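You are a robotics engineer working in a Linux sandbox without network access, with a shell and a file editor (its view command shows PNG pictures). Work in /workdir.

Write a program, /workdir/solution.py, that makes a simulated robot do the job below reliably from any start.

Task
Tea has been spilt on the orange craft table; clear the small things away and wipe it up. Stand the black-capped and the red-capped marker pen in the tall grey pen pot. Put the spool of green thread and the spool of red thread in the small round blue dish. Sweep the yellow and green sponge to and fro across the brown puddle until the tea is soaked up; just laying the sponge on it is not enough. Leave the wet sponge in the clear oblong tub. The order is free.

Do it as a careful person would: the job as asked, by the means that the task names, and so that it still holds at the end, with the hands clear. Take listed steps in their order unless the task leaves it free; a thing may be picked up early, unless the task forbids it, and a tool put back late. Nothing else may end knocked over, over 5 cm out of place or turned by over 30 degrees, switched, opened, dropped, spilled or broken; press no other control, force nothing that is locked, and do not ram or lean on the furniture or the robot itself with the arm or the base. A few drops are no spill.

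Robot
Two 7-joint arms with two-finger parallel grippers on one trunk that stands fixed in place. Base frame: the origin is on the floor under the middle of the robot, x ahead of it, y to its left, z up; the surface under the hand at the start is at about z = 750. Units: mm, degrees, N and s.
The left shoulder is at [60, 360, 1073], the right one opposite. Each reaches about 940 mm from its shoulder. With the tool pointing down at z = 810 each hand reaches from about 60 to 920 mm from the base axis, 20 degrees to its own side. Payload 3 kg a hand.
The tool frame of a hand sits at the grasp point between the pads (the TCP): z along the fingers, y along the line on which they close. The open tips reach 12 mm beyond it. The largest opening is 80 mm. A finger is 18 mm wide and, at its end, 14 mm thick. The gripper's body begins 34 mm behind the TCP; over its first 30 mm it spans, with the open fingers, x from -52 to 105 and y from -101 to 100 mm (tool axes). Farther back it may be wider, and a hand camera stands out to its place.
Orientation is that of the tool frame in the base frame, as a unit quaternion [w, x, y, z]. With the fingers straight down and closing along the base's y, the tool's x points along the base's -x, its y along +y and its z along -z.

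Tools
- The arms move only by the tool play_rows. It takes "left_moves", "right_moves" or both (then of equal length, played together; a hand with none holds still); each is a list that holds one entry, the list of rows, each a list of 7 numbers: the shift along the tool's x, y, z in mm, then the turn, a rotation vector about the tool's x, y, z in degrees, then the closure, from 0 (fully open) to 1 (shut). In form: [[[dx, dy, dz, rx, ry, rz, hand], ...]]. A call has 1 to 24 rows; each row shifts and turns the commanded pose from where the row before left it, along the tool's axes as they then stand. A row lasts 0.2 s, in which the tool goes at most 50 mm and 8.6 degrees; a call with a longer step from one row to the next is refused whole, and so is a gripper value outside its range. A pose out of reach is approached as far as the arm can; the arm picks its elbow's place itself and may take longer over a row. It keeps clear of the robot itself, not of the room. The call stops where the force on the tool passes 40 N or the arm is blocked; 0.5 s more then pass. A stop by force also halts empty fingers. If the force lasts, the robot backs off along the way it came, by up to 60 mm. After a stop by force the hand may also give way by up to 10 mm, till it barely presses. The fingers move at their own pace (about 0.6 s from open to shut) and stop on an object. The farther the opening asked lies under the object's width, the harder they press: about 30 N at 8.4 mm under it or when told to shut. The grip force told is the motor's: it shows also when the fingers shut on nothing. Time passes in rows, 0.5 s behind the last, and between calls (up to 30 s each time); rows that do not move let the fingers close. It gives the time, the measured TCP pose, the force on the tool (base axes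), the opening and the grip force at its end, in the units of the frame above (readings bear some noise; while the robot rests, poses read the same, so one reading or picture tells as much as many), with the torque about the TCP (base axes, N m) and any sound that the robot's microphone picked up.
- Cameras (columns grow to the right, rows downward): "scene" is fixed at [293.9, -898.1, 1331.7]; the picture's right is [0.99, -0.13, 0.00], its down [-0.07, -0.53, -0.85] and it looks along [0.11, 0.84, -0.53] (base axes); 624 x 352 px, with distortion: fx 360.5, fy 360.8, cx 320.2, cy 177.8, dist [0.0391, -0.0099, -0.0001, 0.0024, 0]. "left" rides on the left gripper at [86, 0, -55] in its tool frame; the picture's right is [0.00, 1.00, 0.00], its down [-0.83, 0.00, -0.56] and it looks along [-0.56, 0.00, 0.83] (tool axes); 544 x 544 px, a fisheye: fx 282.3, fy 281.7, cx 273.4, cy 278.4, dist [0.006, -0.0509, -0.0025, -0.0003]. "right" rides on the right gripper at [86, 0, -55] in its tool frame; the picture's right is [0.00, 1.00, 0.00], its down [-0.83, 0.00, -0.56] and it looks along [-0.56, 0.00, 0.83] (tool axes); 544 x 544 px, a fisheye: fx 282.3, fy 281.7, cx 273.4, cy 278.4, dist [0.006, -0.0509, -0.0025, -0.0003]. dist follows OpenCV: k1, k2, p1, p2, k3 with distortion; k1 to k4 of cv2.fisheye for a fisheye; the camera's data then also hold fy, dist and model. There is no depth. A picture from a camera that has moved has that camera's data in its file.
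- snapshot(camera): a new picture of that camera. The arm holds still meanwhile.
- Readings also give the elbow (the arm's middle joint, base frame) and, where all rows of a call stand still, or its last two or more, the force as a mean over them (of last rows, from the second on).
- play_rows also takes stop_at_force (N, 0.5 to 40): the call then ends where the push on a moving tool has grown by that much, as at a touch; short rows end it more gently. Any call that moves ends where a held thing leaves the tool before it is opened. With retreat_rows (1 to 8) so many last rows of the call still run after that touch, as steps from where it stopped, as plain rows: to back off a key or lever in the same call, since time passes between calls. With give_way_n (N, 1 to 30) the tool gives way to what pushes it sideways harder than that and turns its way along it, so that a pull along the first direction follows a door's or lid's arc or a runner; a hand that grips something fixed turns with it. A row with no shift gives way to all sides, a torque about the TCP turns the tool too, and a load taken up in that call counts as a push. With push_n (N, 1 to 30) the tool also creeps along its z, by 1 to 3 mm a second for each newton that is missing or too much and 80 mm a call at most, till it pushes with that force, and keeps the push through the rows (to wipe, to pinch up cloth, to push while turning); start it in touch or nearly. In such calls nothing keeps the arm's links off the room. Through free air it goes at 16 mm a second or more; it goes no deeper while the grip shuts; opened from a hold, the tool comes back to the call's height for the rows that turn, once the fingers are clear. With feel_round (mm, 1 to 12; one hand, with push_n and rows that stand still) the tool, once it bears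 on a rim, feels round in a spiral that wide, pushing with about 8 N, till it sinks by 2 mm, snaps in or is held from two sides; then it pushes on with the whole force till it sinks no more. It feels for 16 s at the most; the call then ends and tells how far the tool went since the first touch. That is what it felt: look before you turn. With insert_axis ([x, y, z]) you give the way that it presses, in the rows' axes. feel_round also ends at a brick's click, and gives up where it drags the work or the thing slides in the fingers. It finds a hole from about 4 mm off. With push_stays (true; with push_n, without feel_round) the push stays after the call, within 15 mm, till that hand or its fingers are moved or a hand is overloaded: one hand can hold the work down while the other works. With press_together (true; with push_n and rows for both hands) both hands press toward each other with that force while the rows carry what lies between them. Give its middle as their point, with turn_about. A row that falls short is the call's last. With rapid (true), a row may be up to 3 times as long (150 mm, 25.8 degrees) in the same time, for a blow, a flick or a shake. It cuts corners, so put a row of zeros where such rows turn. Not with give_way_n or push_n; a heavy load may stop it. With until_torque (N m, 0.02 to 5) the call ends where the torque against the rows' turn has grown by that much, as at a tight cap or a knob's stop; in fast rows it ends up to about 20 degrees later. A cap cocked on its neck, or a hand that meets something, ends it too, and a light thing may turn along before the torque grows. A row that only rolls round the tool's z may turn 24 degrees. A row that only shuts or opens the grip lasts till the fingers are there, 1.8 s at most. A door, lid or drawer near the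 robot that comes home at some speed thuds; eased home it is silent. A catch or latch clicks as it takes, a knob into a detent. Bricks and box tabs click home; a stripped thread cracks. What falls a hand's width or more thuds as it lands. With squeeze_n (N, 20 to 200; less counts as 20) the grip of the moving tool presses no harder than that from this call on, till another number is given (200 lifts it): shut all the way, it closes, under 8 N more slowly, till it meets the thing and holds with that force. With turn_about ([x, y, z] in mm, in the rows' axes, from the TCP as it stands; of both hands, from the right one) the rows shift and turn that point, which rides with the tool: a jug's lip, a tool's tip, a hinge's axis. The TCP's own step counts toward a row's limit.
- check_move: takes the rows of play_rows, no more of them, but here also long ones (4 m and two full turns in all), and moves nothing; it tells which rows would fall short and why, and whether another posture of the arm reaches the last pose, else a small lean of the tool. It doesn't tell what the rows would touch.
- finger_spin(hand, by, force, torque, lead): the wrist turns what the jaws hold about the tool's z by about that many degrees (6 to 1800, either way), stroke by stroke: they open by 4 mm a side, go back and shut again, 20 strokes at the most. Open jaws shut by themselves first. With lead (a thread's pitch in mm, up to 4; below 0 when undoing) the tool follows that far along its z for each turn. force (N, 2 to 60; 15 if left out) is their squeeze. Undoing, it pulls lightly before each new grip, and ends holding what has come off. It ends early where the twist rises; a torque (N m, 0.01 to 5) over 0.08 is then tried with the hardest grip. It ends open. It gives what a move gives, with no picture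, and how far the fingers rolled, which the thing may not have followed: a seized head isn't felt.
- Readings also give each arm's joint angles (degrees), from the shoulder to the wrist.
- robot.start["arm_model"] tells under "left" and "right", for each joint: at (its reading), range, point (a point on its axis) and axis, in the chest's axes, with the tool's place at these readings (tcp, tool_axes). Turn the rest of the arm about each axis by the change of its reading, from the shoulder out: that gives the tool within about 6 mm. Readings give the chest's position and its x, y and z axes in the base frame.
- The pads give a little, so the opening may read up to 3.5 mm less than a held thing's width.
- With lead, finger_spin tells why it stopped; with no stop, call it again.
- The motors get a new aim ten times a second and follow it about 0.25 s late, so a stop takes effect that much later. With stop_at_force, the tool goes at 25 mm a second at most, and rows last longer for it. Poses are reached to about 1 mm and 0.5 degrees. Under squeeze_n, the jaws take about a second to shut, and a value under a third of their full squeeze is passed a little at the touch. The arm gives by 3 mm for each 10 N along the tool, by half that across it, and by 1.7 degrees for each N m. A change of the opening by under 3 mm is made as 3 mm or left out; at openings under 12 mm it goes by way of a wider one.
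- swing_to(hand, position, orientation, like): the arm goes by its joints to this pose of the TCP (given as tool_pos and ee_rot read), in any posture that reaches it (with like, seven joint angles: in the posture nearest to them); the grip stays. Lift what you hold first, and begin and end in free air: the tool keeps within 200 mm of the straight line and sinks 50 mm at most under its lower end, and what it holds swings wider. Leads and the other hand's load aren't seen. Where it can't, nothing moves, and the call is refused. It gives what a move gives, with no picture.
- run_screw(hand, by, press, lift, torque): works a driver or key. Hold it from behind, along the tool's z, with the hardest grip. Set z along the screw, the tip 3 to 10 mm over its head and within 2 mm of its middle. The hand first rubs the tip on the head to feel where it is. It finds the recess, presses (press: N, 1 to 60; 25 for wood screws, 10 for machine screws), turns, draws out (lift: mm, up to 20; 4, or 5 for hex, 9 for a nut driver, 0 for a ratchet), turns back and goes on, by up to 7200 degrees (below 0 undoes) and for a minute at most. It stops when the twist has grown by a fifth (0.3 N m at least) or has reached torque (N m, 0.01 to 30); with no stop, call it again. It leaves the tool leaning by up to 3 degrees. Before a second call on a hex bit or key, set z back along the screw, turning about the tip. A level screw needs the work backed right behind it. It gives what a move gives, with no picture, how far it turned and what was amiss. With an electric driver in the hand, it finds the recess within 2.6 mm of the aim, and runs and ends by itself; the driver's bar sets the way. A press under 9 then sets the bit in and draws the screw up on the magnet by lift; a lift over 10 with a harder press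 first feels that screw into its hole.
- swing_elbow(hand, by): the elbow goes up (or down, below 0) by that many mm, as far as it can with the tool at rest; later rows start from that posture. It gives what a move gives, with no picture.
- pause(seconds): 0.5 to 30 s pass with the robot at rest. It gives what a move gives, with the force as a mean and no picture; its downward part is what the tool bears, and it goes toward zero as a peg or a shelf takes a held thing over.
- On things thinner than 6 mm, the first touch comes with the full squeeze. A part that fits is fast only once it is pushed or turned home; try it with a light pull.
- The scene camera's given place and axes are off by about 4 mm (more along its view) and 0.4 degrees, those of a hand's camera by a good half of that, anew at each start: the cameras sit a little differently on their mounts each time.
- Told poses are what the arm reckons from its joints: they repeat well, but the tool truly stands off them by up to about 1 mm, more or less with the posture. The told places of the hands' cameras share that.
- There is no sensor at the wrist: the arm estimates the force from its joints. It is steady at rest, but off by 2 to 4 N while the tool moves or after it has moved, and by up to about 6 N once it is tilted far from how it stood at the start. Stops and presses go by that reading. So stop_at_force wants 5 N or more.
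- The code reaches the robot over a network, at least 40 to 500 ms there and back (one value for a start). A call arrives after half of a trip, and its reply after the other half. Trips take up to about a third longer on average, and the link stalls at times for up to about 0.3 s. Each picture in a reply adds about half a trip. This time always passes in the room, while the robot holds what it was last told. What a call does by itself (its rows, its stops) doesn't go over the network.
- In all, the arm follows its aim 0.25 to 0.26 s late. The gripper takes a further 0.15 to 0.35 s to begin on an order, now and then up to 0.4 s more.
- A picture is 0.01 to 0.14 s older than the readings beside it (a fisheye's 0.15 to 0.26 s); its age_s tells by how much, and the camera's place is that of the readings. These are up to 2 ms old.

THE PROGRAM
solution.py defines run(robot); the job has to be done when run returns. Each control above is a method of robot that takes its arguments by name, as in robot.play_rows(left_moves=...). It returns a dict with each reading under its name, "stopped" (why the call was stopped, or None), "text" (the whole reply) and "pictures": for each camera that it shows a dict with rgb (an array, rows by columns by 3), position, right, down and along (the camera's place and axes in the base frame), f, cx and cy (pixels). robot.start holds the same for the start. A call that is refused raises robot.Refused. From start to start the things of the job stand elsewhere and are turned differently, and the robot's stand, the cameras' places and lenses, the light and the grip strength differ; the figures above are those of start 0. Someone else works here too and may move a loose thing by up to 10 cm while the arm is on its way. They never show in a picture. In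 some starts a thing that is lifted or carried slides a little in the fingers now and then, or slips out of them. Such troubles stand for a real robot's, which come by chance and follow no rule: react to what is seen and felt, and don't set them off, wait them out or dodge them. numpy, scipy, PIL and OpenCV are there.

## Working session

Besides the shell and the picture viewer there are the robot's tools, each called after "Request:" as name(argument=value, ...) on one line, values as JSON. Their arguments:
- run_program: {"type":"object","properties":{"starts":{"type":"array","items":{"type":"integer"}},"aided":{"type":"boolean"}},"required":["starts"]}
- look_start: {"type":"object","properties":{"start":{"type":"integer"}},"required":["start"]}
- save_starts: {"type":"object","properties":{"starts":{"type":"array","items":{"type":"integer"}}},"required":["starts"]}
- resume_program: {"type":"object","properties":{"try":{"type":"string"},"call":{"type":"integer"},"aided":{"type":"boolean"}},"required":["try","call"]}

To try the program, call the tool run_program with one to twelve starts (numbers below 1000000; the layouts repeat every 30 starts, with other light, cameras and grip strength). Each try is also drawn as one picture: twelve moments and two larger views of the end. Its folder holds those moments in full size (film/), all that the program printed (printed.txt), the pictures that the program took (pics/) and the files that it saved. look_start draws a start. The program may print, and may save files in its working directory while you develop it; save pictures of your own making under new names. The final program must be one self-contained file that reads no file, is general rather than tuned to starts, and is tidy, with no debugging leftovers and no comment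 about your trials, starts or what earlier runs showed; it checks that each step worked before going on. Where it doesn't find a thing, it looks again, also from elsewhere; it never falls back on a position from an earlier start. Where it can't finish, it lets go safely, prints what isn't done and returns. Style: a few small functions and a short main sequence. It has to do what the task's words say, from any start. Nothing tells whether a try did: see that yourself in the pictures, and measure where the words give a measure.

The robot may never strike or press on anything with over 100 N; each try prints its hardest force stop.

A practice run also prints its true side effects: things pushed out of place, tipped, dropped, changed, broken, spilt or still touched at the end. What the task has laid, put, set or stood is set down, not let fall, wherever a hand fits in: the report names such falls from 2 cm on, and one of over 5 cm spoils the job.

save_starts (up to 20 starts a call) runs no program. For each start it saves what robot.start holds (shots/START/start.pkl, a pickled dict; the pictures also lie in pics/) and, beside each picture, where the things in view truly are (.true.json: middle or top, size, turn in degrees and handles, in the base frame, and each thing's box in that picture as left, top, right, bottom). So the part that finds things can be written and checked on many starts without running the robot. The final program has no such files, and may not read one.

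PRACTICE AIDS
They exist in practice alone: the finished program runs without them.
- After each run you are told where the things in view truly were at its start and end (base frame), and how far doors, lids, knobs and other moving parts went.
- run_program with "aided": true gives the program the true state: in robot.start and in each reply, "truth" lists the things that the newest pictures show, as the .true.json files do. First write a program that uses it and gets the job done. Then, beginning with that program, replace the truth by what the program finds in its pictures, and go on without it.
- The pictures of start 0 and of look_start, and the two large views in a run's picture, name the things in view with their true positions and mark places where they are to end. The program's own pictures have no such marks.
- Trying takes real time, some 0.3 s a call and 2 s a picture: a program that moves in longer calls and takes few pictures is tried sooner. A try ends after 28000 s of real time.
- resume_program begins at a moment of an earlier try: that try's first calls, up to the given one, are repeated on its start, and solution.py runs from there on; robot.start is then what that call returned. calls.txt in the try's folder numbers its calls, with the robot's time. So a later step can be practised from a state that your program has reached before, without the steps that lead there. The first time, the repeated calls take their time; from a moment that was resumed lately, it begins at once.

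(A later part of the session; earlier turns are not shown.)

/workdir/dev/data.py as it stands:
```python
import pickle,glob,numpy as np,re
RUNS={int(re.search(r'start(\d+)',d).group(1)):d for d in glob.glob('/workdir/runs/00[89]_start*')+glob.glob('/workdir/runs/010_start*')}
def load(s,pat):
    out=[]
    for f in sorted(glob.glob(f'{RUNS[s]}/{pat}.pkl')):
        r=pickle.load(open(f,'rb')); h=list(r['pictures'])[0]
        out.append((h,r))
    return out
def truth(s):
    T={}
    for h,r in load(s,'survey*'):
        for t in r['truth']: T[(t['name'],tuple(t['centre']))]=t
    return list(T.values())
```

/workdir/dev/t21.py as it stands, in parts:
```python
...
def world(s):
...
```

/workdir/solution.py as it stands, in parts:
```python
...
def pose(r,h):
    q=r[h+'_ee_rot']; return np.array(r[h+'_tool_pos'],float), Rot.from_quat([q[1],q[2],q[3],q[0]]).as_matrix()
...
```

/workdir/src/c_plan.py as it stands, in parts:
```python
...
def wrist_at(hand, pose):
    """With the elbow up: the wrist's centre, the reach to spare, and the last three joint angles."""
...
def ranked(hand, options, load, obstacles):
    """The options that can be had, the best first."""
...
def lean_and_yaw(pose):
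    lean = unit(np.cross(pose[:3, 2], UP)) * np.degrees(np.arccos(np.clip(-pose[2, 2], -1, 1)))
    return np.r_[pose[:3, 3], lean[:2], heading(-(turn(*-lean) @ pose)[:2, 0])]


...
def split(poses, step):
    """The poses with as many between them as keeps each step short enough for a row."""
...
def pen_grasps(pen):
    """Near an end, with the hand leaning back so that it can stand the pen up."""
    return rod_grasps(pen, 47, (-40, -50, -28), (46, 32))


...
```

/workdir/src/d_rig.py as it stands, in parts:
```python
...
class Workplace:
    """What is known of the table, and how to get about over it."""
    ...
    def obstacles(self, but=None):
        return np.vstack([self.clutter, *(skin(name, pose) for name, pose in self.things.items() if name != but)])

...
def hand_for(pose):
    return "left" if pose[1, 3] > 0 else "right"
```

```bash
cd /workdir && cat src/d_rig.py
```

```text
# ---------------------------------------------------------------- the robot

class Rig:
    """The two arms, and what each holds: the thing's name and its pose in the tool's frame."""

    def __init__(self, robot):
        self.robot = robot
        self.state = dict(robot.start)
        self.eyes = {hand: true_eye(robot.start["pictures"][hand]) for hand in SIDE}
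        self.offset = dict.fromkeys(SIDE, np.zeros(3))
        self.opening = dict.fromkeys(SIDE, 80)
        self.load = dict.fromkeys(SIDE)

    def pose(self, hand):
        w, x, y, z = self.state[hand + "_ee_rot"]
        pose = shift(*self.state[hand + "_tool_pos"] + self.offset[hand])
        pose[:3, :3] = Rotation.from_quat([x, y, z, w]).as_matrix()
        return pose

    def rows(self, hand, poses):
        return [[float(value) for value in row(before, after, self.opening[hand])]
                for before, after in zip(poses, poses[1:])]

    def can_follow(self, hand, poses):
        rows = self.rows(hand, [self.pose(hand), *poses])
        return "fall short" not in self.robot.check_move(**{hand + "_moves": [rows]})["text"]

    def play(self, hand, rows, **options):
        self.state.update(self.robot.play_rows(**{hand + "_moves": [rows]}, **options))
        if self.load[hand] and not self.grips(hand, self.load[hand][0]):
            name, self.load[hand] = self.load[hand][0], None
            raise Setback(f"the {name} slipped out")

    def move(self, hand, poses, step=45, **options):
        """Go through the poses; tells whether the hand got to the last one."""
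        path = split([self.pose(hand), *poses], step)
        rows = self.rows(hand, path + path[-1:])
        for first in range(0, len(rows), 24):
            self.play(hand, rows[first:first + 24], **options)
            if self.state["stopped"]:
                break
        pose = self.pose(hand)
        return np.linalg.norm(pose[:3, 3] - path[-1][:3, 3]) < 5 and angle_between(pose, path[-1]) < 4

    def lift(self, hand, by):
        self.move(hand, [shift(z=by) @ self.pose(hand)], step=20)

    def set_fingers(self, hand, opening):
        self.opening[hand] = opening
        self.play(hand, self.rows(hand, [shift()] * 2))
        self.play(hand, self.rows(hand, [shift()] * 3))

    def grips(self, hand, name):
        least, most = GRIPS[name.split()[-1]][1:]
        return least < self.state[hand + "_width"] < most and self.state[hand + "_finger_force"] > 1

    def look(self, hand):
        """A new view; it also shows where a held thing has slid to in the fingers."""
        picture = self.robot.snapshot(camera=hand)["pictures"][hand]
        view = View(picture, self.state[hand + "_width"], self.eyes[hand])
        self.offset[hand] = view.tool[:3, 3] - self.state[hand + "_tool_pos"]
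        if self.load[hand]:
            name, grip = self.load[hand]
            seen = held_pose(view, name, grip)
            self.load[hand] = name, grip if seen is None else seen
            view.hide(box_of(name, view.tool @ self.load[hand][1]), 3)
        return view


# The opening to ask for, and the widths between which the fingers stop when they have the thing.
GRIPS = {"pen": (0, 10, 25), "spool": (0, 17, 33), "sponge": (47, 40, 60)}
SURVEY = [(560, 170, 1100), (700, 330, 1080), (480, 480, 1100)]
SECOND_SURVEY = [(380, 140, 1030), (660, 90, 1030), (640, 600, 1030), (400, 560, 1030)]
WHOLE_TABLE = (130, -900), (1050, 900)


class Workplace:
    """What is known of the table, and how to get about over it."""

    def __init__(self, rig):
        self.rig = rig
        self.things = {}
        self.spots, self.clutter = np.zeros((0, 2)), np.zeros((0, 3))
        self.tea = np.zeros((0, 2))
        self.misses = []

    def obstacles(self, but=None):
        return np.vstack([self.clutter, *(skin(name, pose) for name, pose in self.things.items() if name != but)])

    def is_home(self, name):
        return name in self.things and HOME[name] in self.things and gap(self.things[name], self.things[HOME[name]]) < 42

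    def route(self, hand, goal, obstacles):
        """The lowest way to the goal that keeps clear of everything."""
        start, load = self.rig.pose(hand), self.rig.load[hand]
        for height in np.arange(min(start[2, 3], goal[2, 3], 1080), 1100, 20):
            path = sweep(hand, raised(start, height), raised(goal, height), self.rig.state[hand + "_joint angles"][6])
            if all(clearances(moving_boxes(hand, pose, 80, load), pose, obstacles).min() > 22 for pose in path):
                break
        return path + [goal]

    def travel(self, hand, goal):
        return self.rig.move(hand, self.route(hand, goal, self.obstacles()))

    def go_to_post(self, hand, post):
        x, y, z = post
        goal = shift(x, y * SIDE[hand], z) @ facing(0, -10)
        if not self.travel(hand, goal):
            self.travel(hand, goal)

    def park(self, hand):
        self.go_to_post(hand, SURVEY[-1])

    def look_round(self, posts, hands=SIDE):
        views = []
        for hand in hands:
            for post in posts:
                self.go_to_post(hand, post)
                views.append(self.rig.look(hand))
            self.park(hand)
        return views

    def find(self, views, name, low, high):
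        """Note where the thing shows in a region, on the table or in its container; tells whether it does."""
        poses = resting_poses(views, name, low, high)
        home = self.things.get(HOME.get(name))
        if home is not None and np.all((low < home[:2, 3]) & (home[:2, 3] < high)):
            poses += ([leaning_pose(views, name, home)] if "pen" in name else
                      resting_poses(views, name, home[:2, 3] - 27, home[:2, 3] + 27, FLOOR[HOME[name]]))
        pose = best_shown(views, name, poses)
        if pose is not None:
            self.things[name] = pose
        return pose is not None

    def survey(self, posts=SURVEY):
        """Find everything anew."""
        views = self.look_round(posts)
        held = [load[0] for load in self.rig.load.values() if load]
        self.things = {}
        complete = all([self.find(views, name, *WHOLE_TABLE) for name in MODELS if name not in held])
        if complete or not len(self.spots):
            for view, (name, pose) in product(views, self.things.items()):
                view.hide(box_of(name, pose), 7)
            self.spots, self.clutter = map_table(views)

    def glance(self, hand, target):
        """Look again at a thing and at its neighbours; tells whether it still shows."""
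        views, centre = [self.rig.look(hand)], self.things[target]
        found = self.find(views, target, centre[:2, 3] - 130, centre[:2, 3] + 130)
        for name, pose in list(self.things.items()):
            inside = HOME.get(name) == target and gap(pose, centre) < 42
            if inside:
                self.things[name] = shift(*(self.things[target] - centre)[:2, 3]) @ pose
            elif name != target and gap(pose, centre) < 280 and views[0].sees(pose) and not is_shown(views, name, pose, 0.2):
                self.find(views, name, pose[:2, 3] - 130, pose[:2, 3] + 130)
        return found

    def best_option(self, hand, options, rise, obstacles):
        """The best option that the arm can get to, and the way to that height over it."""
        now = self.rig.pose(hand)

        def with_effort(option):
            turning = angle_between(now, option.pose)
            missed = sum(gap(miss, option.pose) < 8 and angle_between(miss, option.pose) < 8 for miss in self.misses)
            return option._replace(cost=option.cost + 0.08 * turning + 8 * (turning > 6) + 30 * missed)

        for _, option in zip(range(25), ranked(hand, map(with_effort, options), self.rig.load[hand], obstacles)):
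            route = self.route(hand, shift(z=rise) @ option.pose, self.obstacles())
            if self.rig.can_follow(hand, route + [option.pose]):
                return option, route
        raise OutOfReach(f"the {hand} hand has no way there")

    def approach(self, hand, target, options, rise):
        """Hover over the best of the options for the target, until a look from there bears it out."""
        confirmed = False
        for _ in range(6):
            pose = self.things[target]
            option, route = self.best_option(hand, options(pose), rise, self.obstacles(but=None if self.rig.load[hand] else target))
            confirmed = confirmed and angle_between(self.rig.pose(hand), option.pose) < 20
            if not self.rig.move(hand, route):
                self.misses.append(option.pose)
                raise Setback(f"the way to the {target} was barred")
            if confirmed:
                return option
            if not self.glance(hand, target):
                raise Setback(f"the {target} is not where it was")
            confirmed = gap(pose, self.things[target]) < 15
        raise Setback(f"the {target} does not stay put")

    def inspect(self, name):
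        """Look closely into a thing's container, from further and further round; tells whether it is in there."""
        home = self.things[HOME[name]]
        hand = hand_for(home)
        outward = heading(home[:3, 3] - shoulder(hand))
        for yaw, back in ((0, 30), (50, 70), (-50, 70)):
            orientation = facing(outward + yaw, -15)
            self.travel(hand, shift(*home[:2, 3] + (70 - back) * turn(z=outward + yaw)[:2, 0], home[2, 3] + 150) @ orientation)
            views = [self.rig.look(hand)]
            self.find(views, HOME[name], home[:2, 3] - 130, home[:2, 3] + 130)
            if self.find(views, name, home[:2, 3] - 160, home[:2, 3] + 160):
                return


def hand_for(pose):
    return "left" if pose[1, 3] > 0 else "right"
```

```bash
cd /workdir && cat src/e_job.py; cat dev/ev1.py; cat dev/ev2.py; cat dev/t21.py
```

```text
# ---------------------------------------------------------------- the job

def pick(place, hand, name, grasps):
    rig = place.rig
    rig.opening[hand] = 80
    option = place.approach(hand, name, grasps, rise=105)
    rig.opening[hand] = option.opening
    arrived = rig.move(hand, [option.pose], stop_at_force=10)
    if arrived:
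        rig.set_fingers(hand, GRIPS[name.split()[-1]][0])
    if not (arrived and rig.grips(hand, name)):
        place.misses.append(option.pose)
        rig.set_fingers(hand, option.opening)
        raise Setback(f"the fingers missed the {name}")
    rig.load[hand] = name, np.linalg.inv(option.pose) @ place.things.pop(name)
    rig.lift(hand, 30)


def let_down(place, hand, option):
    """Lower the held thing until it rests, let go and rise clear of it."""
    rig = place.rig
    name, grip = rig.load[hand]
    if rig.move(hand, [shift(z=9) @ option.pose], stop_at_force=10):
        rig.move(hand, [shift(z=-1 if name == "sponge" else -3) @ option.pose], step=1.5, stop_at_force=6)
    if rig.pose(hand)[2, 3] > option.pose[2, 3] + 12:
        place.misses.append(option.pose)
        raise Setback(f"something is in the way of the {name}")
    rig.load[hand] = None
    rig.set_fingers(hand, option.opening)
    rig.lift(hand, 60)


def set_aside(place, hand):
    """Put the held thing on a free spot of the table."""
    rig = place.rig
    rig.look(hand)
    name, grip = rig.load[hand]
    here = rig.pose(hand)
    options = [option._replace(cost=option.cost + 0.1 * gap(here, option.pose))
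               for option in table_places(rig.load[hand], place.spots, place.tea)]
    option, route = place.best_option(hand, options, 35, place.obstacles())
    if not rig.move(hand, route):
        raise Setback(f"the way for the {name} was barred")
    let_down(place, hand, option)
    place.things[name] = option.pose @ grip


def search(place, name):
    """Look for a thing from more and more places until it and its container are known."""
    for posts in (None, SURVEY, SECOND_SURVEY):
        if posts and not (name in place.things and HOME[name] in place.things):
            place.survey(posts)
        if name not in place.things and HOME[name] in place.things:
            place.inspect(name)
    return name in place.things and HOME[name] in place.things


GRASPS = {"pen": pen_grasps, "spool": spool_grasps, "sponge": lambda sponge: sponge_grasps(sponge, 0, 32, 9)}
PLACES = {"pot": (pot_places, 150), "dish": (dish_places, 85), "tub": (tub_places, 110)}


def put_away(place, name):
    """One go at getting a thing into its container, or else to where the next go can."""
    rig, home = place.rig, HOME[name]
    hand = hand_for(place.things[home])
    grasps, (places, rise) = GRASPS[name.split()[-1]], PLACES[home]
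    toppled = "spool" in name and not is_upright(place.things[name])
    place.park(OTHER[hand])
    try:
        pick(place, hand, name, grasps)
    except OutOfReach:
        place.park(hand)
        pick(place, OTHER[hand], name, grasps)
        return set_aside(place, OTHER[hand])
    if toppled:
        return set_aside(place, hand)
    let_down(place, hand, place.approach(hand, home, lambda pose: places(rig.load[hand], pose), rise))
    place.inspect(name)


def recover(place, setback):
    """Rise clear, put down what is still held and look at the table again."""
    print("trying again:", setback)
    for hand in SIDE:
        for _ in range(3):
            try:
                if place.rig.pose(hand)[2, 3] < TABLE + 200:
                    place.rig.lift(hand, 70)
                if place.rig.load[hand]:
                    set_aside(place, hand)
                place.rig.opening[hand] = 80
                place.park(hand)
                break
            except Setback as trouble:
                print("trying again:", trouble)
    place.survey()


def stow(place, name):
    """Get a thing into its container; tells whether it is seen there."""
    for _ in range(7):
        try:
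            if not search(place, name) or place.is_home(name):
                break
            put_away(place, name)
        except Setback as setback:
            recover(place, setback)
    return place.is_home(name)


def sweep_tea(place, hand):
    """Sweep the held sponge to and fro, lane by lane, over all the tea that this hand can get at."""
    rig, obstacles = place.rig, place.obstacles()
    strokes = list(strokes_over(hand, rig.load[hand], place.tea, obstacles))
    wet, yaw = np.ones(len(place.tea), bool), None

    def worth(stroke):
        gain = np.sum((stroke.swept & wet) * (1 - stroke.off_middle / 250))
        return gain * (1 if stroke.yaw == yaw else 0.7) * (1 - angle_between(rig.pose(hand), stroke.start) / 1500)

    while strokes:
        stroke = strokes.pop(int(np.argmax([worth(stroke) for stroke in strokes])))
        if worth(stroke) == 0:
            break
        route = place.route(hand, shift(z=12) @ stroke.start, obstacles)
        if not rig.can_follow(hand, route + [stroke.start, stroke.end]):
            continue
        if not (rig.move(hand, route) and rig.move(hand, [stroke.start], step=5)
                and all(rig.move(hand, [stroke.end, stroke.start], step=15) for _ in range(2))):
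            raise Setback("the sponge was held up")
        wet, yaw = wet & ~stroke.swept, stroke.yaw
    place.tea = place.tea[wet]


def wipe_up(place):
    """Wipe until no tea shows; tells whether that came about."""
    spill, hand = None, "left"
    for _ in range(8):
        try:
            if not search(place, "sponge"):
                return False
            place.tea, spill = tea_spots(place.look_round(SURVEY[:1]), place.things, spill)
            if not len(place.tea) or place.is_home("sponge"):
                return not len(place.tea)
            hand = OTHER[hand]
            far = np.linalg.norm(place.tea - shoulder(hand)[:2], axis=1).max() > 800
            pick(place, hand, "sponge", lambda sponge: sponge_grasps(sponge, -25 if far else 0))
            sweep_tea(place, hand)
            set_aside(place, hand)
            place.park(hand)
        except Setback as setback:
            recover(place, setback)
    return False


def run(robot):
    place = Workplace(Rig(robot))
    small_things = [name for name in HOME if name != "sponge"]
    place.survey()
    for name in small_things:
        stow(place, name)
    dry = wipe_up(place)
    stow(place, "sponge")
    place.survey()
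    left = [f"the {name} is not seen in the {HOME[name]}" for name in HOME if not stow(place, name)]
    for hand in SIDE:
        place.park(hand)
    print("not done: " + "; ".join(left + ["tea is left"] * (not dry)) if left or not dry else "done")
import sys,time,glob; sys.path.insert(0,'/workdir/dev')
from data import *
for f in sorted(glob.glob('/workdir/src/*.py')): exec(compile(open(f).read(),f,'exec'))
def toolpose(r,h):
    q=r[h+'_ee_rot']; T=shift(*r[h+'_tool_pos']); T[:3,:3]=Rotation.from_quat([*q[1:],q[0]]).as_matrix(); return T
EYE={}
def eyes(s):
    if s not in EYE: EYE[s]={h:true_eye(load(s,f'survey_{h}0')[0][1]['pictures'][h]) for h in SIDE}
    return EYE[s]
def mk(s,h,r): return View(r['pictures'][h],r[h+'_width'],eyes(s)[h])
import sys,time; sys.path.insert(0,'dev')
from ev1 import *
TN={'pot':'pen pot','dish':'dish for yarn ends','tub':'plastic tub','sponge':'sponge','black pen':'marker pen','red pen':'marker pen','green spool':'thread spool','red spool':'thread spool'}
def err(name,pose,T):
    c=[t for t in T if t['name']==TN[name]]
    if not c: return None
    t=min(c,key=lambda t:np.hypot(*(np.array(t['centre'][:2])-pose[:2,3])))
    e=pose[:2,3]-t['centre'][:2]
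    dy=0
    if 'pen' in name: dy=(np.degrees(np.arctan2(pose[1,2],pose[0,2]))-t['yaw']+180)%360-180
    if name=='tub': dy=(np.degrees(np.arctan2(pose[1,0],pose[0,0]))-t['yaw']+90)%180-90
    if name=='sponge':
        C=np.array(t['corners']); d=C[1:3]-C[0:2]; d=d[np.argmax(np.linalg.norm(d,axis=1))]
        dy=(np.degrees(np.arctan2(pose[1,0],pose[0,0])-np.arctan2(d[1],d[0]))+90)%180-90
    return e[0],e[1],dy
if __name__=='__main__':
  a,b=int(sys.argv[1]),int(sys.argv[2])
  for s in range(a,b):
    t0=time.time()
    views=[mk(s,h,r) for h,r in load(s,'survey*')]; T=truth(s); out=[]
    for name in MODELS:
        p=locate(views,name,(200,-800),(1000,800))
        if p is None: out.append(name+':NONE'); continue
        e=err(name,p,T)
        out.append('%s:%s L%.2f'%(name[:7],'(%.0f,%.0f,%.0f)'%e if e else '?',likeness(nearest_views(views,p),name,p)))
    print(s,' '.join(out),'%.0fs'%(time.time()-t0),flush=True)
import sys; sys.path.insert(0,'dev')
from ev2 import *
from PIL import Image
import os
def world(s):
    f=f'/tmp/world{s}.pkl'
    if os.path.exists(f): return pickle.load(open(f,'rb'))
    views=[mk(s,h,r) for h,r in load(s,'survey*')]
    W=Workplace(None)
    for n in MODELS:
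        if not W.find(views,n,*WHOLE_TABLE): print(s,n,'not found')
    for view, (name, pose) in product(views, W.things.items()): view.hide(box_of(name, pose), 7)
    W.spots,W.clutter=map_table(views)
    W.tea,sp=tea_spots([views[0],views[3]],W.things,None)
    g=level_grid((200,-850),(1150,850),2.5)
    ims=[cv2.remap(v.picture['rgb'],v.pixels(at_level(g,760)),None,1) for v in (views[1],views[4])]
    im=np.where((g[...,1]>0)[...,None],ims[0],ims[1])
    d=dict(things=W.things,spots=W.spots,clutter=W.clutter,tea=W.tea,im=im)
    pickle.dump(d,open(f,'wb')); return d
def draw(d):
    im=d['im'].copy()
    def put(P,c):
        i=((P[:,:2]-(200,-850))/2.5).round().astype(int); ok=(i>=0).all(1)&(i<im.shape[:2]).all(1)
        im[i[ok,0],i[ok,1]]=c if np.ndim(c)==1 else c[ok]
    C=d['clutter']; C=C[np.argsort(C[:,2])]
    col=cv2.applyColorMap((ramp(C[:,2],760,850)*255).astype('u1')[:,None],cv2.COLORMAP_JET)[:,0,::-1]
    for o in ((0,0),(2.5,0),(0,2.5),(2.5,2.5)): put(C[:,:2]+o,col); put(d['spots']+o,(0,0,0))
    put(d['tea'],(0,255,255))
    for n,p in d['things'].items(): put(skin(n,p),(255,0,255))
    return im[::-1,::-1]
if __name__=='__main__':
    S=list(map(int,sys.argv[1].split(',')))
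    if len(sys.argv)>2:
        for s in range(*S): world(s)
    else:
        ims=[draw(world(s)) for s in S]
        Image.fromarray(np.vstack([np.hstack(ims[i:i+2]) for i in range(0,len(ims),2)])).save('view/m.png')
```

```bash
cd /workdir && ls /tmp/world*.pkl | wc -l; cat dev/data.py; cat solution.py; cat > dev/p1.py <<'EOF'
import sys; sys.path.insert(0,'dev')
from t21 import *
def first(hand,options,load,obs):
    for o in ranked(hand,list(options),load,obs): return o
def desc(hand,o):
    if o is None: return 'NONE'
    w=wrist_at(hand,o.pose); s=lean_and_yaw(o.pose)
    return 'c%.0f(sp%.0f b%.0f tw%.0f r%.0f lean%.0f op%d)'%(o.cost,w.spare,w.bend,w.twist,w.roll,np.hypot(*s[3:5]),o.opening)
for s in range(int(sys.argv[1]),int(sys.argv[2])):
    d=world(s); W=Workplace(None); W.things=dict(d['things']); W.clutter=d['clutter']; W.spots=d['spots']; W.tea=d['tea']
    print('== start',s,'layout',s%30)
    for name in HOME:
        t0=time.time()
        home=HOME[name]; hand=hand_for(W.things[home])
        o=first(hand,GRASPS[name.split()[-1]](W.things[name]),None,W.obstacles(but=name))
        line='  %-11s %s %s pick %s'%(name,hand,W.things[name][:2,3].round(),desc(hand,o))
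        if o:
            load=(name,np.linalg.inv(o.pose)@W.things.pop(name))
            p=first(hand,PLACES[home][0](load,W.things[home]),load,W.obstacles())
            line+=' place %s'%desc(hand,p)
            if p: W.things[name]=p.pose@load[1]
        print(line,'%.1fs'%(time.time()-t0),flush=True)
EOF
export OMP_NUM_THREADS=1 OPENBLAS_NUM_THREADS=1; python3 dev/p1.py 40 50
```

```text
30
import pickle,glob,numpy as np,re
RUNS={int(re.search(r'start(\d+)',d).group(1)):d for d in glob.glob('/workdir/runs/00[89]_start*')+glob.glob('/workdir/runs/010_start*')}
def load(s,pat):
    out=[]
    for f in sorted(glob.glob(f'{RUNS[s]}/{pat}.pkl')):
        r=pickle.load(open(f,'rb')); h=list(r['pictures'])[0]
        out.append((h,r))
    return out
def truth(s):
    T={}
    for h,r in load(s,'survey*'):
        for t in r['truth']: T[(t['name'],tuple(t['centre']))]=t
    return list(T.values())
import numpy as np, pickle, time
from scipy.spatial.transform import Rotation as Rot
def pose(r,h):
    q=r[h+'_ee_rot']; return np.array(r[h+'_tool_pos'],float), Rot.from_quat([q[1],q[2],q[3],q[0]]).as_matrix()
DOWN=np.diag([-1.,1,-1])
def ori(yaw,tilt=0):
    return Rot.from_euler('z',yaw,degrees=True).as_matrix()@Rot.from_euler('y',-tilt,degrees=True).as_matrix()@DOWN
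def rows_to(p0,R0,p1,R1,g,step=45,ang=8):
    rv=Rot.from_matrix(R0.T@R1).as_rotvec(degrees=True)
    n=int(max(1,np.ceil(np.linalg.norm(p1-p0)/step),np.ceil(np.linalg.norm(rv)/ang)))
    out=[];R=R0
    for i in range(n):
        out.append([*map(float,R.T@(p1-p0)/n),*map(float,rv/n),g])
        R=R@Rot.from_rotvec(rv/n,degrees=True).as_matrix()
    return out
class A:
    def __init__(s,robot): s.robot=robot; s.r=robot.start; s.g={'left':0.,'right':0.}; s.n=0
    def go(s,h,p,R,step=45,**kw):
        p0,R0=pose(s.r,h)
        rows=rows_to(p0,R0,np.array(p,float),R,s.g[h],step)
        for i in range(0,len(rows),24):
            s.r=s.robot.play_rows(**{h+'_moves':[rows[i:i+24]]},**kw)
            if s.r['stopped']: print('STOP',s.r['stopped']); break
        p1,R1=pose(s.r,h)
        print(h,'->',np.round(p),'err',np.round(p1-p,1),round(Rot.from_matrix(R1.T@R).magnitude()*57.3,1),'F',s.r[h+'_ft_force'],'w',s.r[h+'_width'],s.r[h+'_finger_force'],'t',s.r['clock'],list(s.r['pictures']))
        return s.r
    def grip(s,h,w,**kw):
        s.g[h]=float(1-w/80)
        s.r=s.robot.play_rows(**{h+'_moves':[[[0,0,0,0,0,0,s.g[h]]]]},**kw)
        print(h,'grip',w,'->',s.r[h+'_width'],s.r[h+'_finger_force'],s.r['stopped'])
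    def snap(s,c,name):
        r=s.robot.snapshot(camera=c)
        s.truth=r.get('truth')
        pickle.dump({**s.r,**r},open(name+'.pkl','wb'))
        return r
def run(robot):
    a=A(robot)
    import builtins
    rng=np.random.default_rng(int(abs(robot.start['left_tool_pos'][0])*10))
    global print
    print=lambda *a,**k: None
    T={}
    def note():
        for t in a.truth: T[(t['name'],tuple(t['centre']))]=t
    for h,s in (('left',1),('right',-1)):
        for i,p in enumerate([(560,170,1100),(740,330,1080),(480,480,1100)]):
            a.go(h,[p[0],p[1]*s,p[2]],ori(0,-10))
            a.snap(h,f'survey_{h}{i}'); note()
    k=0
    for h,s,names in (('left',1,('marker pen','pen pot')),('right',-1,('thread spool','dish for yarn ends','sponge','plastic tub'))):
        for t in list(T.values()):
            if t['name'] not in names: continue
            c=np.array(t['centre'],float); sh=np.array([60,360*s,0.])
            d=c-sh; d[2]=0; dist=np.linalg.norm(d); psi=np.degrees(np.arctan2(d[1],d[0]))
            R=ori(psi+rng.uniform(-80,80),rng.uniform(-30,5) if dist<680 else 0)
            p=c-R[:,2]*rng.uniform(110,150); p[2]=max(p[2],900 if h=='right' else 930)
            if dist>770: p-=d/dist*(dist-770)
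            a.go(h,p,R); a.snap(h,f'close_{k}'); k+=1
        a.go(h,[480,480*s,1100],ori(0,-10))
    builtins.print('done')
== start 40 layout 10
  black pen   left [753. 502.] pick c3(sp143 b32 tw82 r-53 lean40 op46) place c2(sp46 b95 tw9 r-167 lean36 op30) 0.3s
  red pen     left [595. 259.] pick c0(sp63 b87 tw9 r10 lean40 op46) place c38(sp139 b66 tw51 r-133 lean47 op30) 0.8s
  green spool right [661. -54.] pick c1(sp127 b39 tw0 r-93 lean0 op58) place c92(sp221 b28 tw0 r-0 lean0 op33) 0.2s
  red spool   right [ 639. -116.] pick c3(sp172 b33 tw0 r-82 lean0 op58) place c114(sp252 b25 tw0 r-16 lean0 op33) 0.3s
  sponge      right [740. -72.] pick c0(sp82 b45 tw0 r-53 lean0 op80) place c46(sp108 b86 tw3 r-3 lean40 op76) 0.1s
== start 41 layout 11
  black pen   left [568. 147.] pick c18(sp272 b29 tw115 r26 lean40 op46) place c2(sp110 b84 tw14 r-162 lean36 op30) 0.2s
  red pen     left [643. 299.] pick c1(sp229 b36 tw85 r36 lean40 op46) place c38(sp217 b56 tw62 r-136 lean47 op30) 0.9s
  green spool right [ 818. -283.] pick c0(sp40 b53 tw0 r6 lean0 op58) place c85(sp184 b33 tw0 r-59 lean0 op33) 0.3s
  red spool   right [572. -35.] pick c4(sp195 b30 tw0 r-73 lean0 op58) place c105(sp199 b31 tw0 r-62 lean0 op33) 0.2s
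  sponge      right [ 565. -143.] pick c11(sp250 b24 tw0 r-90 lean0 op80) place c49(sp25 b95 tw5 r-9 lean33 op76) 0.0s
== start 42 layout 12
  black pen   left [757. 256.] pick c2(sp143 b33 tw79 r53 lean40 op46) place c2(sp121 b84 tw9 r-168 lean36 op30) 0.2s
  red pen     left [679. 124.] pick c0(sp148 b45 tw64 r49 lean40 op46) place c39(sp210 b62 tw55 r-139 lean47 op30) 0.7s
  green spool right [835. -80.] pick c10(sp25 b40 tw2 r-174 lean15 op58) place c66(sp82 b61 tw8 r23 lean15 op33) 0.2s
  red spool   right [632. -30.] pick c1(sp141 b37 tw0 r-75 lean0 op58) place c102(sp101 b43 tw0 r-167 lean0 op33) 0.3s
  sponge      right [ 784. -206.] pick c43(sp91 b44 tw0 r-22 lean0 op80) place c46(sp88 b46 tw57 r68 lean40 op76) 0.1s
== start 43 layout 13
  black pen   left [710. 205.] pick c102(sp169 b15 tw101 r-70 lean29 op46) place c1(sp30 b101 tw29 r-145 lean48 op30) 0.2s
  red pen     left [825. 403.] pick c6(sp102 b28 tw79 r-63 lean40 op46) place c39(sp199 b43 tw78 r-129 lean47 op30) 0.6s
  green spool right [ 720. -313.] pick c1(sp139 b37 tw0 r4 lean0 op58) place c82(sp163 b35 tw0 r-160 lean0 op33) 0.3s
  red spool   right [801.  73.] pick c27(sp19 b28 tw16 r-152 lean28 op58) place c89(sp87 b75 tw2 r3 lean28 op33) 0.3s
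  sponge      right [ 756. -231.] pick c0(sp68 b47 tw0 r-144 lean0 op80) place c46(sp187 b58 tw47 r-41 lean40 op76) 0.1s
== start 44 layout 14
  black pen   left [542. 249.] pick c0(sp185 b62 tw35 r-26 lean40 op46) place c2(sp43 b82 tw30 r-133 lean36 op30) 0.2s
  red pen     left [733. 120.] pick c30(sp140 b29 tw85 r53 lean40 op46) place c42(sp173 b31 tw91 r-125 lean47 op30) 0.7s
  green spool right [ 685. -175.] pick c1(sp149 b36 tw0 r-89 lean0 op58) place c82(sp148 b37 tw0 r3 lean0 op33) 0.3s
  red spool   right [ 601. -149.] pick c7(sp220 b28 tw0 r21 lean0 op58) place c99(sp180 b33 tw0 r3 lean0 op33) 0.4s
  sponge      right [754. -75.] pick c102(sp83 b37 tw4 r-70 lean7 op80) place c35(sp139 b89 tw0 r-0 lean47 op76) 0.1s
== start 45 layout 15
  black pen   left [800.  95.] pick c29(sp86 b30 tw73 r68 lean40 op46) place c2(sp175 b78 tw10 r-169 lean36 op30) 0.2s
  red pen     left [838. 317.] pick NONE 0.0s
  green spool right [ 807. -362.] pick c0(sp55 b50 tw0 r-0 lean0 op58) place c95(sp243 b26 tw0 r-5 lean0 op33) 0.2s
  red spool   right [ 771. -115.] pick c0(sp50 b51 tw0 r19 lean0 op58) place c113(sp275 b23 tw0 r-6 lean0 op33) 0.3s
  sponge      right [ 617. -137.] pick c3(sp177 b32 tw0 r-135 lean0 op80) place c48(sp29 b94 tw1 r-2 lean33 op76) 0.1s
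== start 46 layout 16
  black pen   left [622.  55.] pick c6(sp42 b76 tw16 r-29 lean28 op46) place c3(sp34 b108 tw12 r-166 lean48 op30) 0.3s
  red pen     left [810. 220.] pick c17(sp10 b70 tw29 r64 lean28 op46) place c36(sp157 b74 tw61 r-140 lean59 op30) 0.8s
  green spool right [ 603. -291.] pick c7(sp212 b41 tw7 r-164 lean12 op58) place c69(sp165 b40 tw18 r-122 lean12 op33) 0.3s
  red spool   right [ 695. -182.] pick c1(sp142 b37 tw0 r-149 lean0 op58) place c105(sp171 b34 tw0 r71 lean0 op33) 0.3s
  sponge      right [ 836. -133.] pick c6(sp14 b60 tw0 r-49 lean0 op80) place c46(sp92 b75 tw34 r40 lean40 op76) 0.1s
== start 47 layout 17
  black pen   left [861. 405.] pick NONE 0.0s
  red pen     left [865. 504.] pick c45(sp7 b59 tw33 r-74 lean28 op46) place c1(sp30 b79 tw48 r-121 lean48 op30) 0.3s
  green spool right [ 608. -176.] pick c7(sp222 b27 tw0 r-86 lean0 op58) place c85(sp32 b56 tw0 r-11 lean0 op33) 0.3s
  red spool   right [ 698. -168.] pick c1(sp135 b38 tw0 r-43 lean0 op58) place c106(sp64 b49 tw0 r4 lean0 op33) 0.3s
  sponge      right [743. -91.] pick c0(sp96 b43 tw0 r25 lean0 op80) place c46(sp78 b88 tw16 r20 lean40 op76) 0.1s
== start 48 layout 18
  black pen   left [725. 132.] pick c9(sp78 b59 tw49 r53 lean40 op46) place c2(sp186 b77 tw9 r-170 lean36 op30) 0.3s
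  red pen     left [642. 356.] pick c0(sp206 b44 tw66 r-38 lean40 op46) place c39(sp265 b61 tw55 r-144 lean47 op30) 0.9s
  green spool right [ 724. -172.] pick c0(sp112 b41 tw0 r-134 lean0 op58) place c88(sp133 b39 tw0 r-160 lean0 op33) 0.3s
  red spool   right [ 561. -111.] pick c9(sp193 b45 tw11 r-23 lean15 op58) place c89(sp111 b57 tw6 r16 lean15 op33) 0.3s
  sponge      right [ 574. -202.] pick c11(sp248 b24 tw0 r-116 lean0 op80) place c46(sp240 b59 tw43 r-33 lean40 op76) 0.1s
== start 49 layout 19
  black pen   left [646. 128.] pick c6(sp34 b81 tw11 r20 lean28 op46) place c3(sp135 b92 tw15 r-166 lean48 op30) 0.3s
  red pen     left [761. 283.] pick c5(sp146 b30 tw85 r-52 lean40 op46) place c38(sp271 b56 tw61 r-142 lean47 op30) 0.8s
  green spool right [ 716. -433.] pick c1(sp141 b37 tw0 r-111 lean0 op58) place c82(sp109 b42 tw0 r15 lean0 op33) 0.3s
  red spool   right [751. -32.] pick c0(sp37 b54 tw0 r25 lean0 op58) place c98(sp140 b38 tw0 r15 lean0 op33) 0.3s
  sponge      right [ 648. -121.] pick c1(sp145 b36 tw0 r-131 lean0 op80) place c46(sp228 b64 tw34 r-28 lean40 op76) 0.1s
```

```bash
cd /workdir && export OMP_NUM_THREADS=1 OPENBLAS_NUM_THREADS=1; python3 dev/p1.py 50 70 | grep -E "==|NONE|c1[0-9][0-9]\(.*place|c[5-9][0-9]\(.*place"; python3 dev/t21.py 45,47,43,44
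```

```text
== start 50 layout 20
== start 51 layout 21
  red pen     left [736. 480.] pick c117(sp140 b12 tw114 r64 lean29 op46) place c37(sp143 b70 tw65 r-137 lean59 op30) 0.6s
== start 52 layout 22
== start 53 layout 23
  red pen     left [785. 306.] pick c107(sp129 b12 tw89 r86 lean29 op46) place c37(sp351 b65 tw68 r-156 lean59 op30) 1.0s
== start 54 layout 24
  sponge      right [ 460. -294.] pick c85(sp376 b19 tw5 r-80 lean7 op80) place c36(sp180 b82 tw18 r14 lean47 op76) 0.1s
== start 55 layout 25
== start 56 layout 26
== start 57 layout 27
== start 58 layout 28
  black pen   left [689.  87.] pick c91(sp141 b12 tw113 r-64 lean29 op46) place c1(sp32 b99 tw31 r-143 lean48 op30) 0.2s
== start 59 layout 29
  red pen     left [782. 451.] pick NONE 0.1s
== start 60 layout 0
== start 61 layout 1
== start 62 layout 2
  black pen   left [618. 501.] pick NONE 0.1s
== start 63 layout 3
== start 64 layout 4
  sponge      right [ 427. -208.] pick c72(sp370 b20 tw3 r-96 lean7 op80) place c36(sp191 b83 tw5 r4 lean47 op76) 0.1s
== start 65 layout 5
== start 66 layout 6
  green spool right [441.  49.] pick c7(sp199 b43 tw5 r-168 lean12 op58) place NONE 0.2s
== start 67 layout 7
  sponge      right [ 304. -179.] pick c78(sp432 b33 tw28 r-10 lean25 op80) place c46(sp254 b80 tw30 r-15 lean58 op76) 0.1s
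== start 68 layout 8
  red pen     left [782. 531.] pick c77(sp3 b78 tw27 r-48 lean28 op46) place c36(sp164 b55 tw83 r-136 lean59 op30) 0.6s
  green spool right [ 931. -325.] pick c67(sp8 b30 tw2 r-176 lean28 op58) place c70(sp33 b72 tw26 r50 lean28 op33) 0.2s
== start 69 layout 9
```

View /workdir/view/m.png

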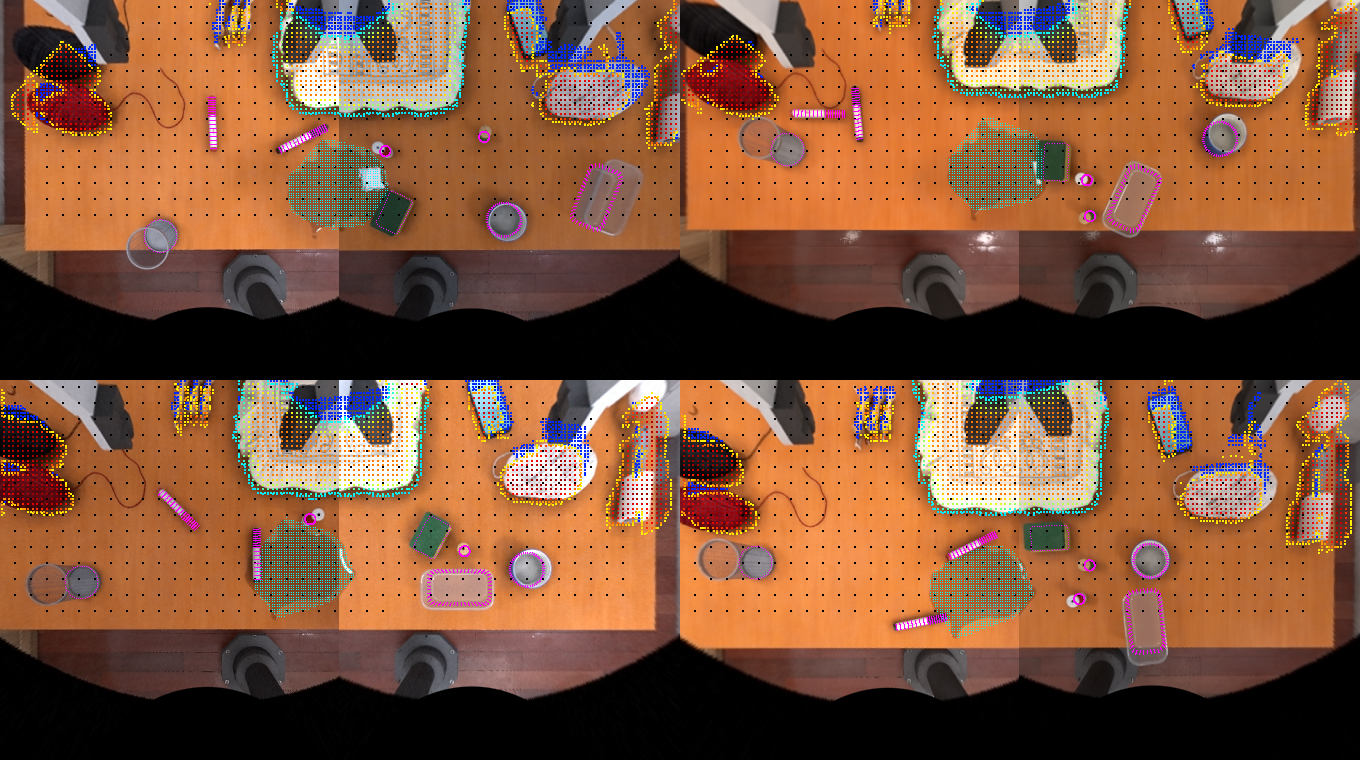

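```bash
cd /workdir && sed -i 's/rod_grasps(pen, 47, (-40, -50, -28), (46, 32))/rod_grasps(pen, 47, (-40, -50, -28, -17, -6), (46, 32))/' src/c_plan.py && export OMP_NUM_THREADS=1 OPENBLAS_NUM_THREADS=1; python3 dev/p1.py 40 70 > /tmp/p1.txt; cat /tmp/p1.txt | grep -E "==|NONE|c1[0-9][0-9]\(.*place|c[5-9][0-9]\(.*place|lean(17|6) op46" | grep -B1 -v ==; python3 dev/t21.py 62,66,54,67
```

```text
== start 43 layout 13
  black pen   left [710. 205.] pick c12(sp26 b73 tw4 r11 lean17 op46) place c4(sp44 b99 tw43 r-139 lean59 op30) 0.2s
== start 44 layout 14
  sponge      right [754. -75.] pick c102(sp83 b37 tw4 r-70 lean7 op80) place c35(sp139 b89 tw0 r-0 lean47 op76) 0.1s
== start 45 layout 15
  red pen     left [838. 317.] pick c44(sp86 b36 tw1 r-173 lean6 op46) place c41(sp37 b136 tw46 r32 lean99 op30) 1.0s
== start 46 layout 16
  red pen     left [810. 220.] pick c13(sp21 b62 tw19 r69 lean17 op46) place c34(sp93 b95 tw55 r-142 lean70 op30) 0.5s
== start 47 layout 17
  black pen   left [861. 405.] pick c44(sp63 b40 tw0 r-178 lean6 op46) place c38(sp42 b98 tw95 r-45 lean99 op30) 0.4s
--
== start 51 layout 21
  red pen     left [736. 480.] pick c21(sp46 b57 tw1 r-7 lean6 op46) place c46(sp47 b115 tw76 r42 lean99 op30) 0.8s
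--
== start 53 layout 23
  red pen     left [785. 306.] pick c33(sp6 b69 tw1 r-9 lean6 op46) place c40(sp74 b137 tw24 r16 lean99 op30) 1.3s
== start 54 layout 24
  sponge      right [ 460. -294.] pick c85(sp376 b19 tw5 r-80 lean7 op80) place c36(sp180 b82 tw18 r14 lean47 op76) 0.1s
--
== start 58 layout 28
  black pen   left [689.  87.] pick c28(sp177 b24 tw2 r-168 lean6 op46) place c38(sp80 b106 tw84 r37 lean99 op30) 0.5s
== start 59 layout 29
  red pen     left [782. 451.] pick c24(sp82 b43 tw9 r92 lean6 op46) place c42(sp27 b124 tw69 r44 lean99 op30) 0.7s
--
== start 62 layout 2
  black pen   left [618. 501.] pick c92(sp278 b12 tw36 r-160 lean11 op46) place c33(sp40 b107 tw86 r45 lean99 op30) 0.5s
  red pen     left [735. 247.] pick c12(sp23 b72 tw9 r27 lean17 op46) place NONE 0.5s
== start 63 layout 3
  red pen     left [752. 340.] pick c17(sp48 b56 tw3 r-27 lean6 op46) place c54(sp128 b87 tw113 r28 lean99 op30) 0.5s
== start 64 layout 4
  sponge      right [ 427. -208.] pick c72(sp370 b20 tw3 r-96 lean7 op80) place c36(sp191 b83 tw5 r4 lean47 op76) 0.1s
== start 65 layout 5
  black pen   left [849. 349.] pick c17(sp68 b40 tw5 r-147 lean6 op46) place c38(sp53 b110 tw81 r42 lean99 op30) 0.7s
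  red pen     left [755. 182.] pick c12(sp140 b23 tw100 r-49 lean40 op46) place NONE 0.7s
== start 66 layout 6
  green spool right [441.  49.] pick c7(sp199 b43 tw5 r-168 lean12 op58) place NONE 0.2s
== start 67 layout 7
  red pen     left [570. 194.] pick c13(sp163 b50 tw9 r-16 lean17 op46) place c33(sp372 b75 tw71 r-163 lean70 op30) 1.1s
  sponge      right [ 304. -179.] pick c78(sp432 b33 tw28 r-10 lean25 op80) place c46(sp254 b80 tw30 r-15 lean58 op76) 0.1s
== start 68 layout 8
  red pen     left [782. 531.] pick c42(sp29 b58 tw6 r-59 lean6 op46) place c43(sp34 b111 tw82 r46 lean99 op30) 0.7s
  green spool right [ 931. -325.] pick c67(sp8 b30 tw2 r-176 lean28 op58) place c70(sp33 b72 tw26 r50 lean28 op33) 0.2s
== start 69 layout 9
  red pen     left [775. 308.] pick c12(sp24 b68 tw15 r47 lean17 op46) place c34(sp159 b63 tw93 r-142 lean70 op30) 0.5s
```

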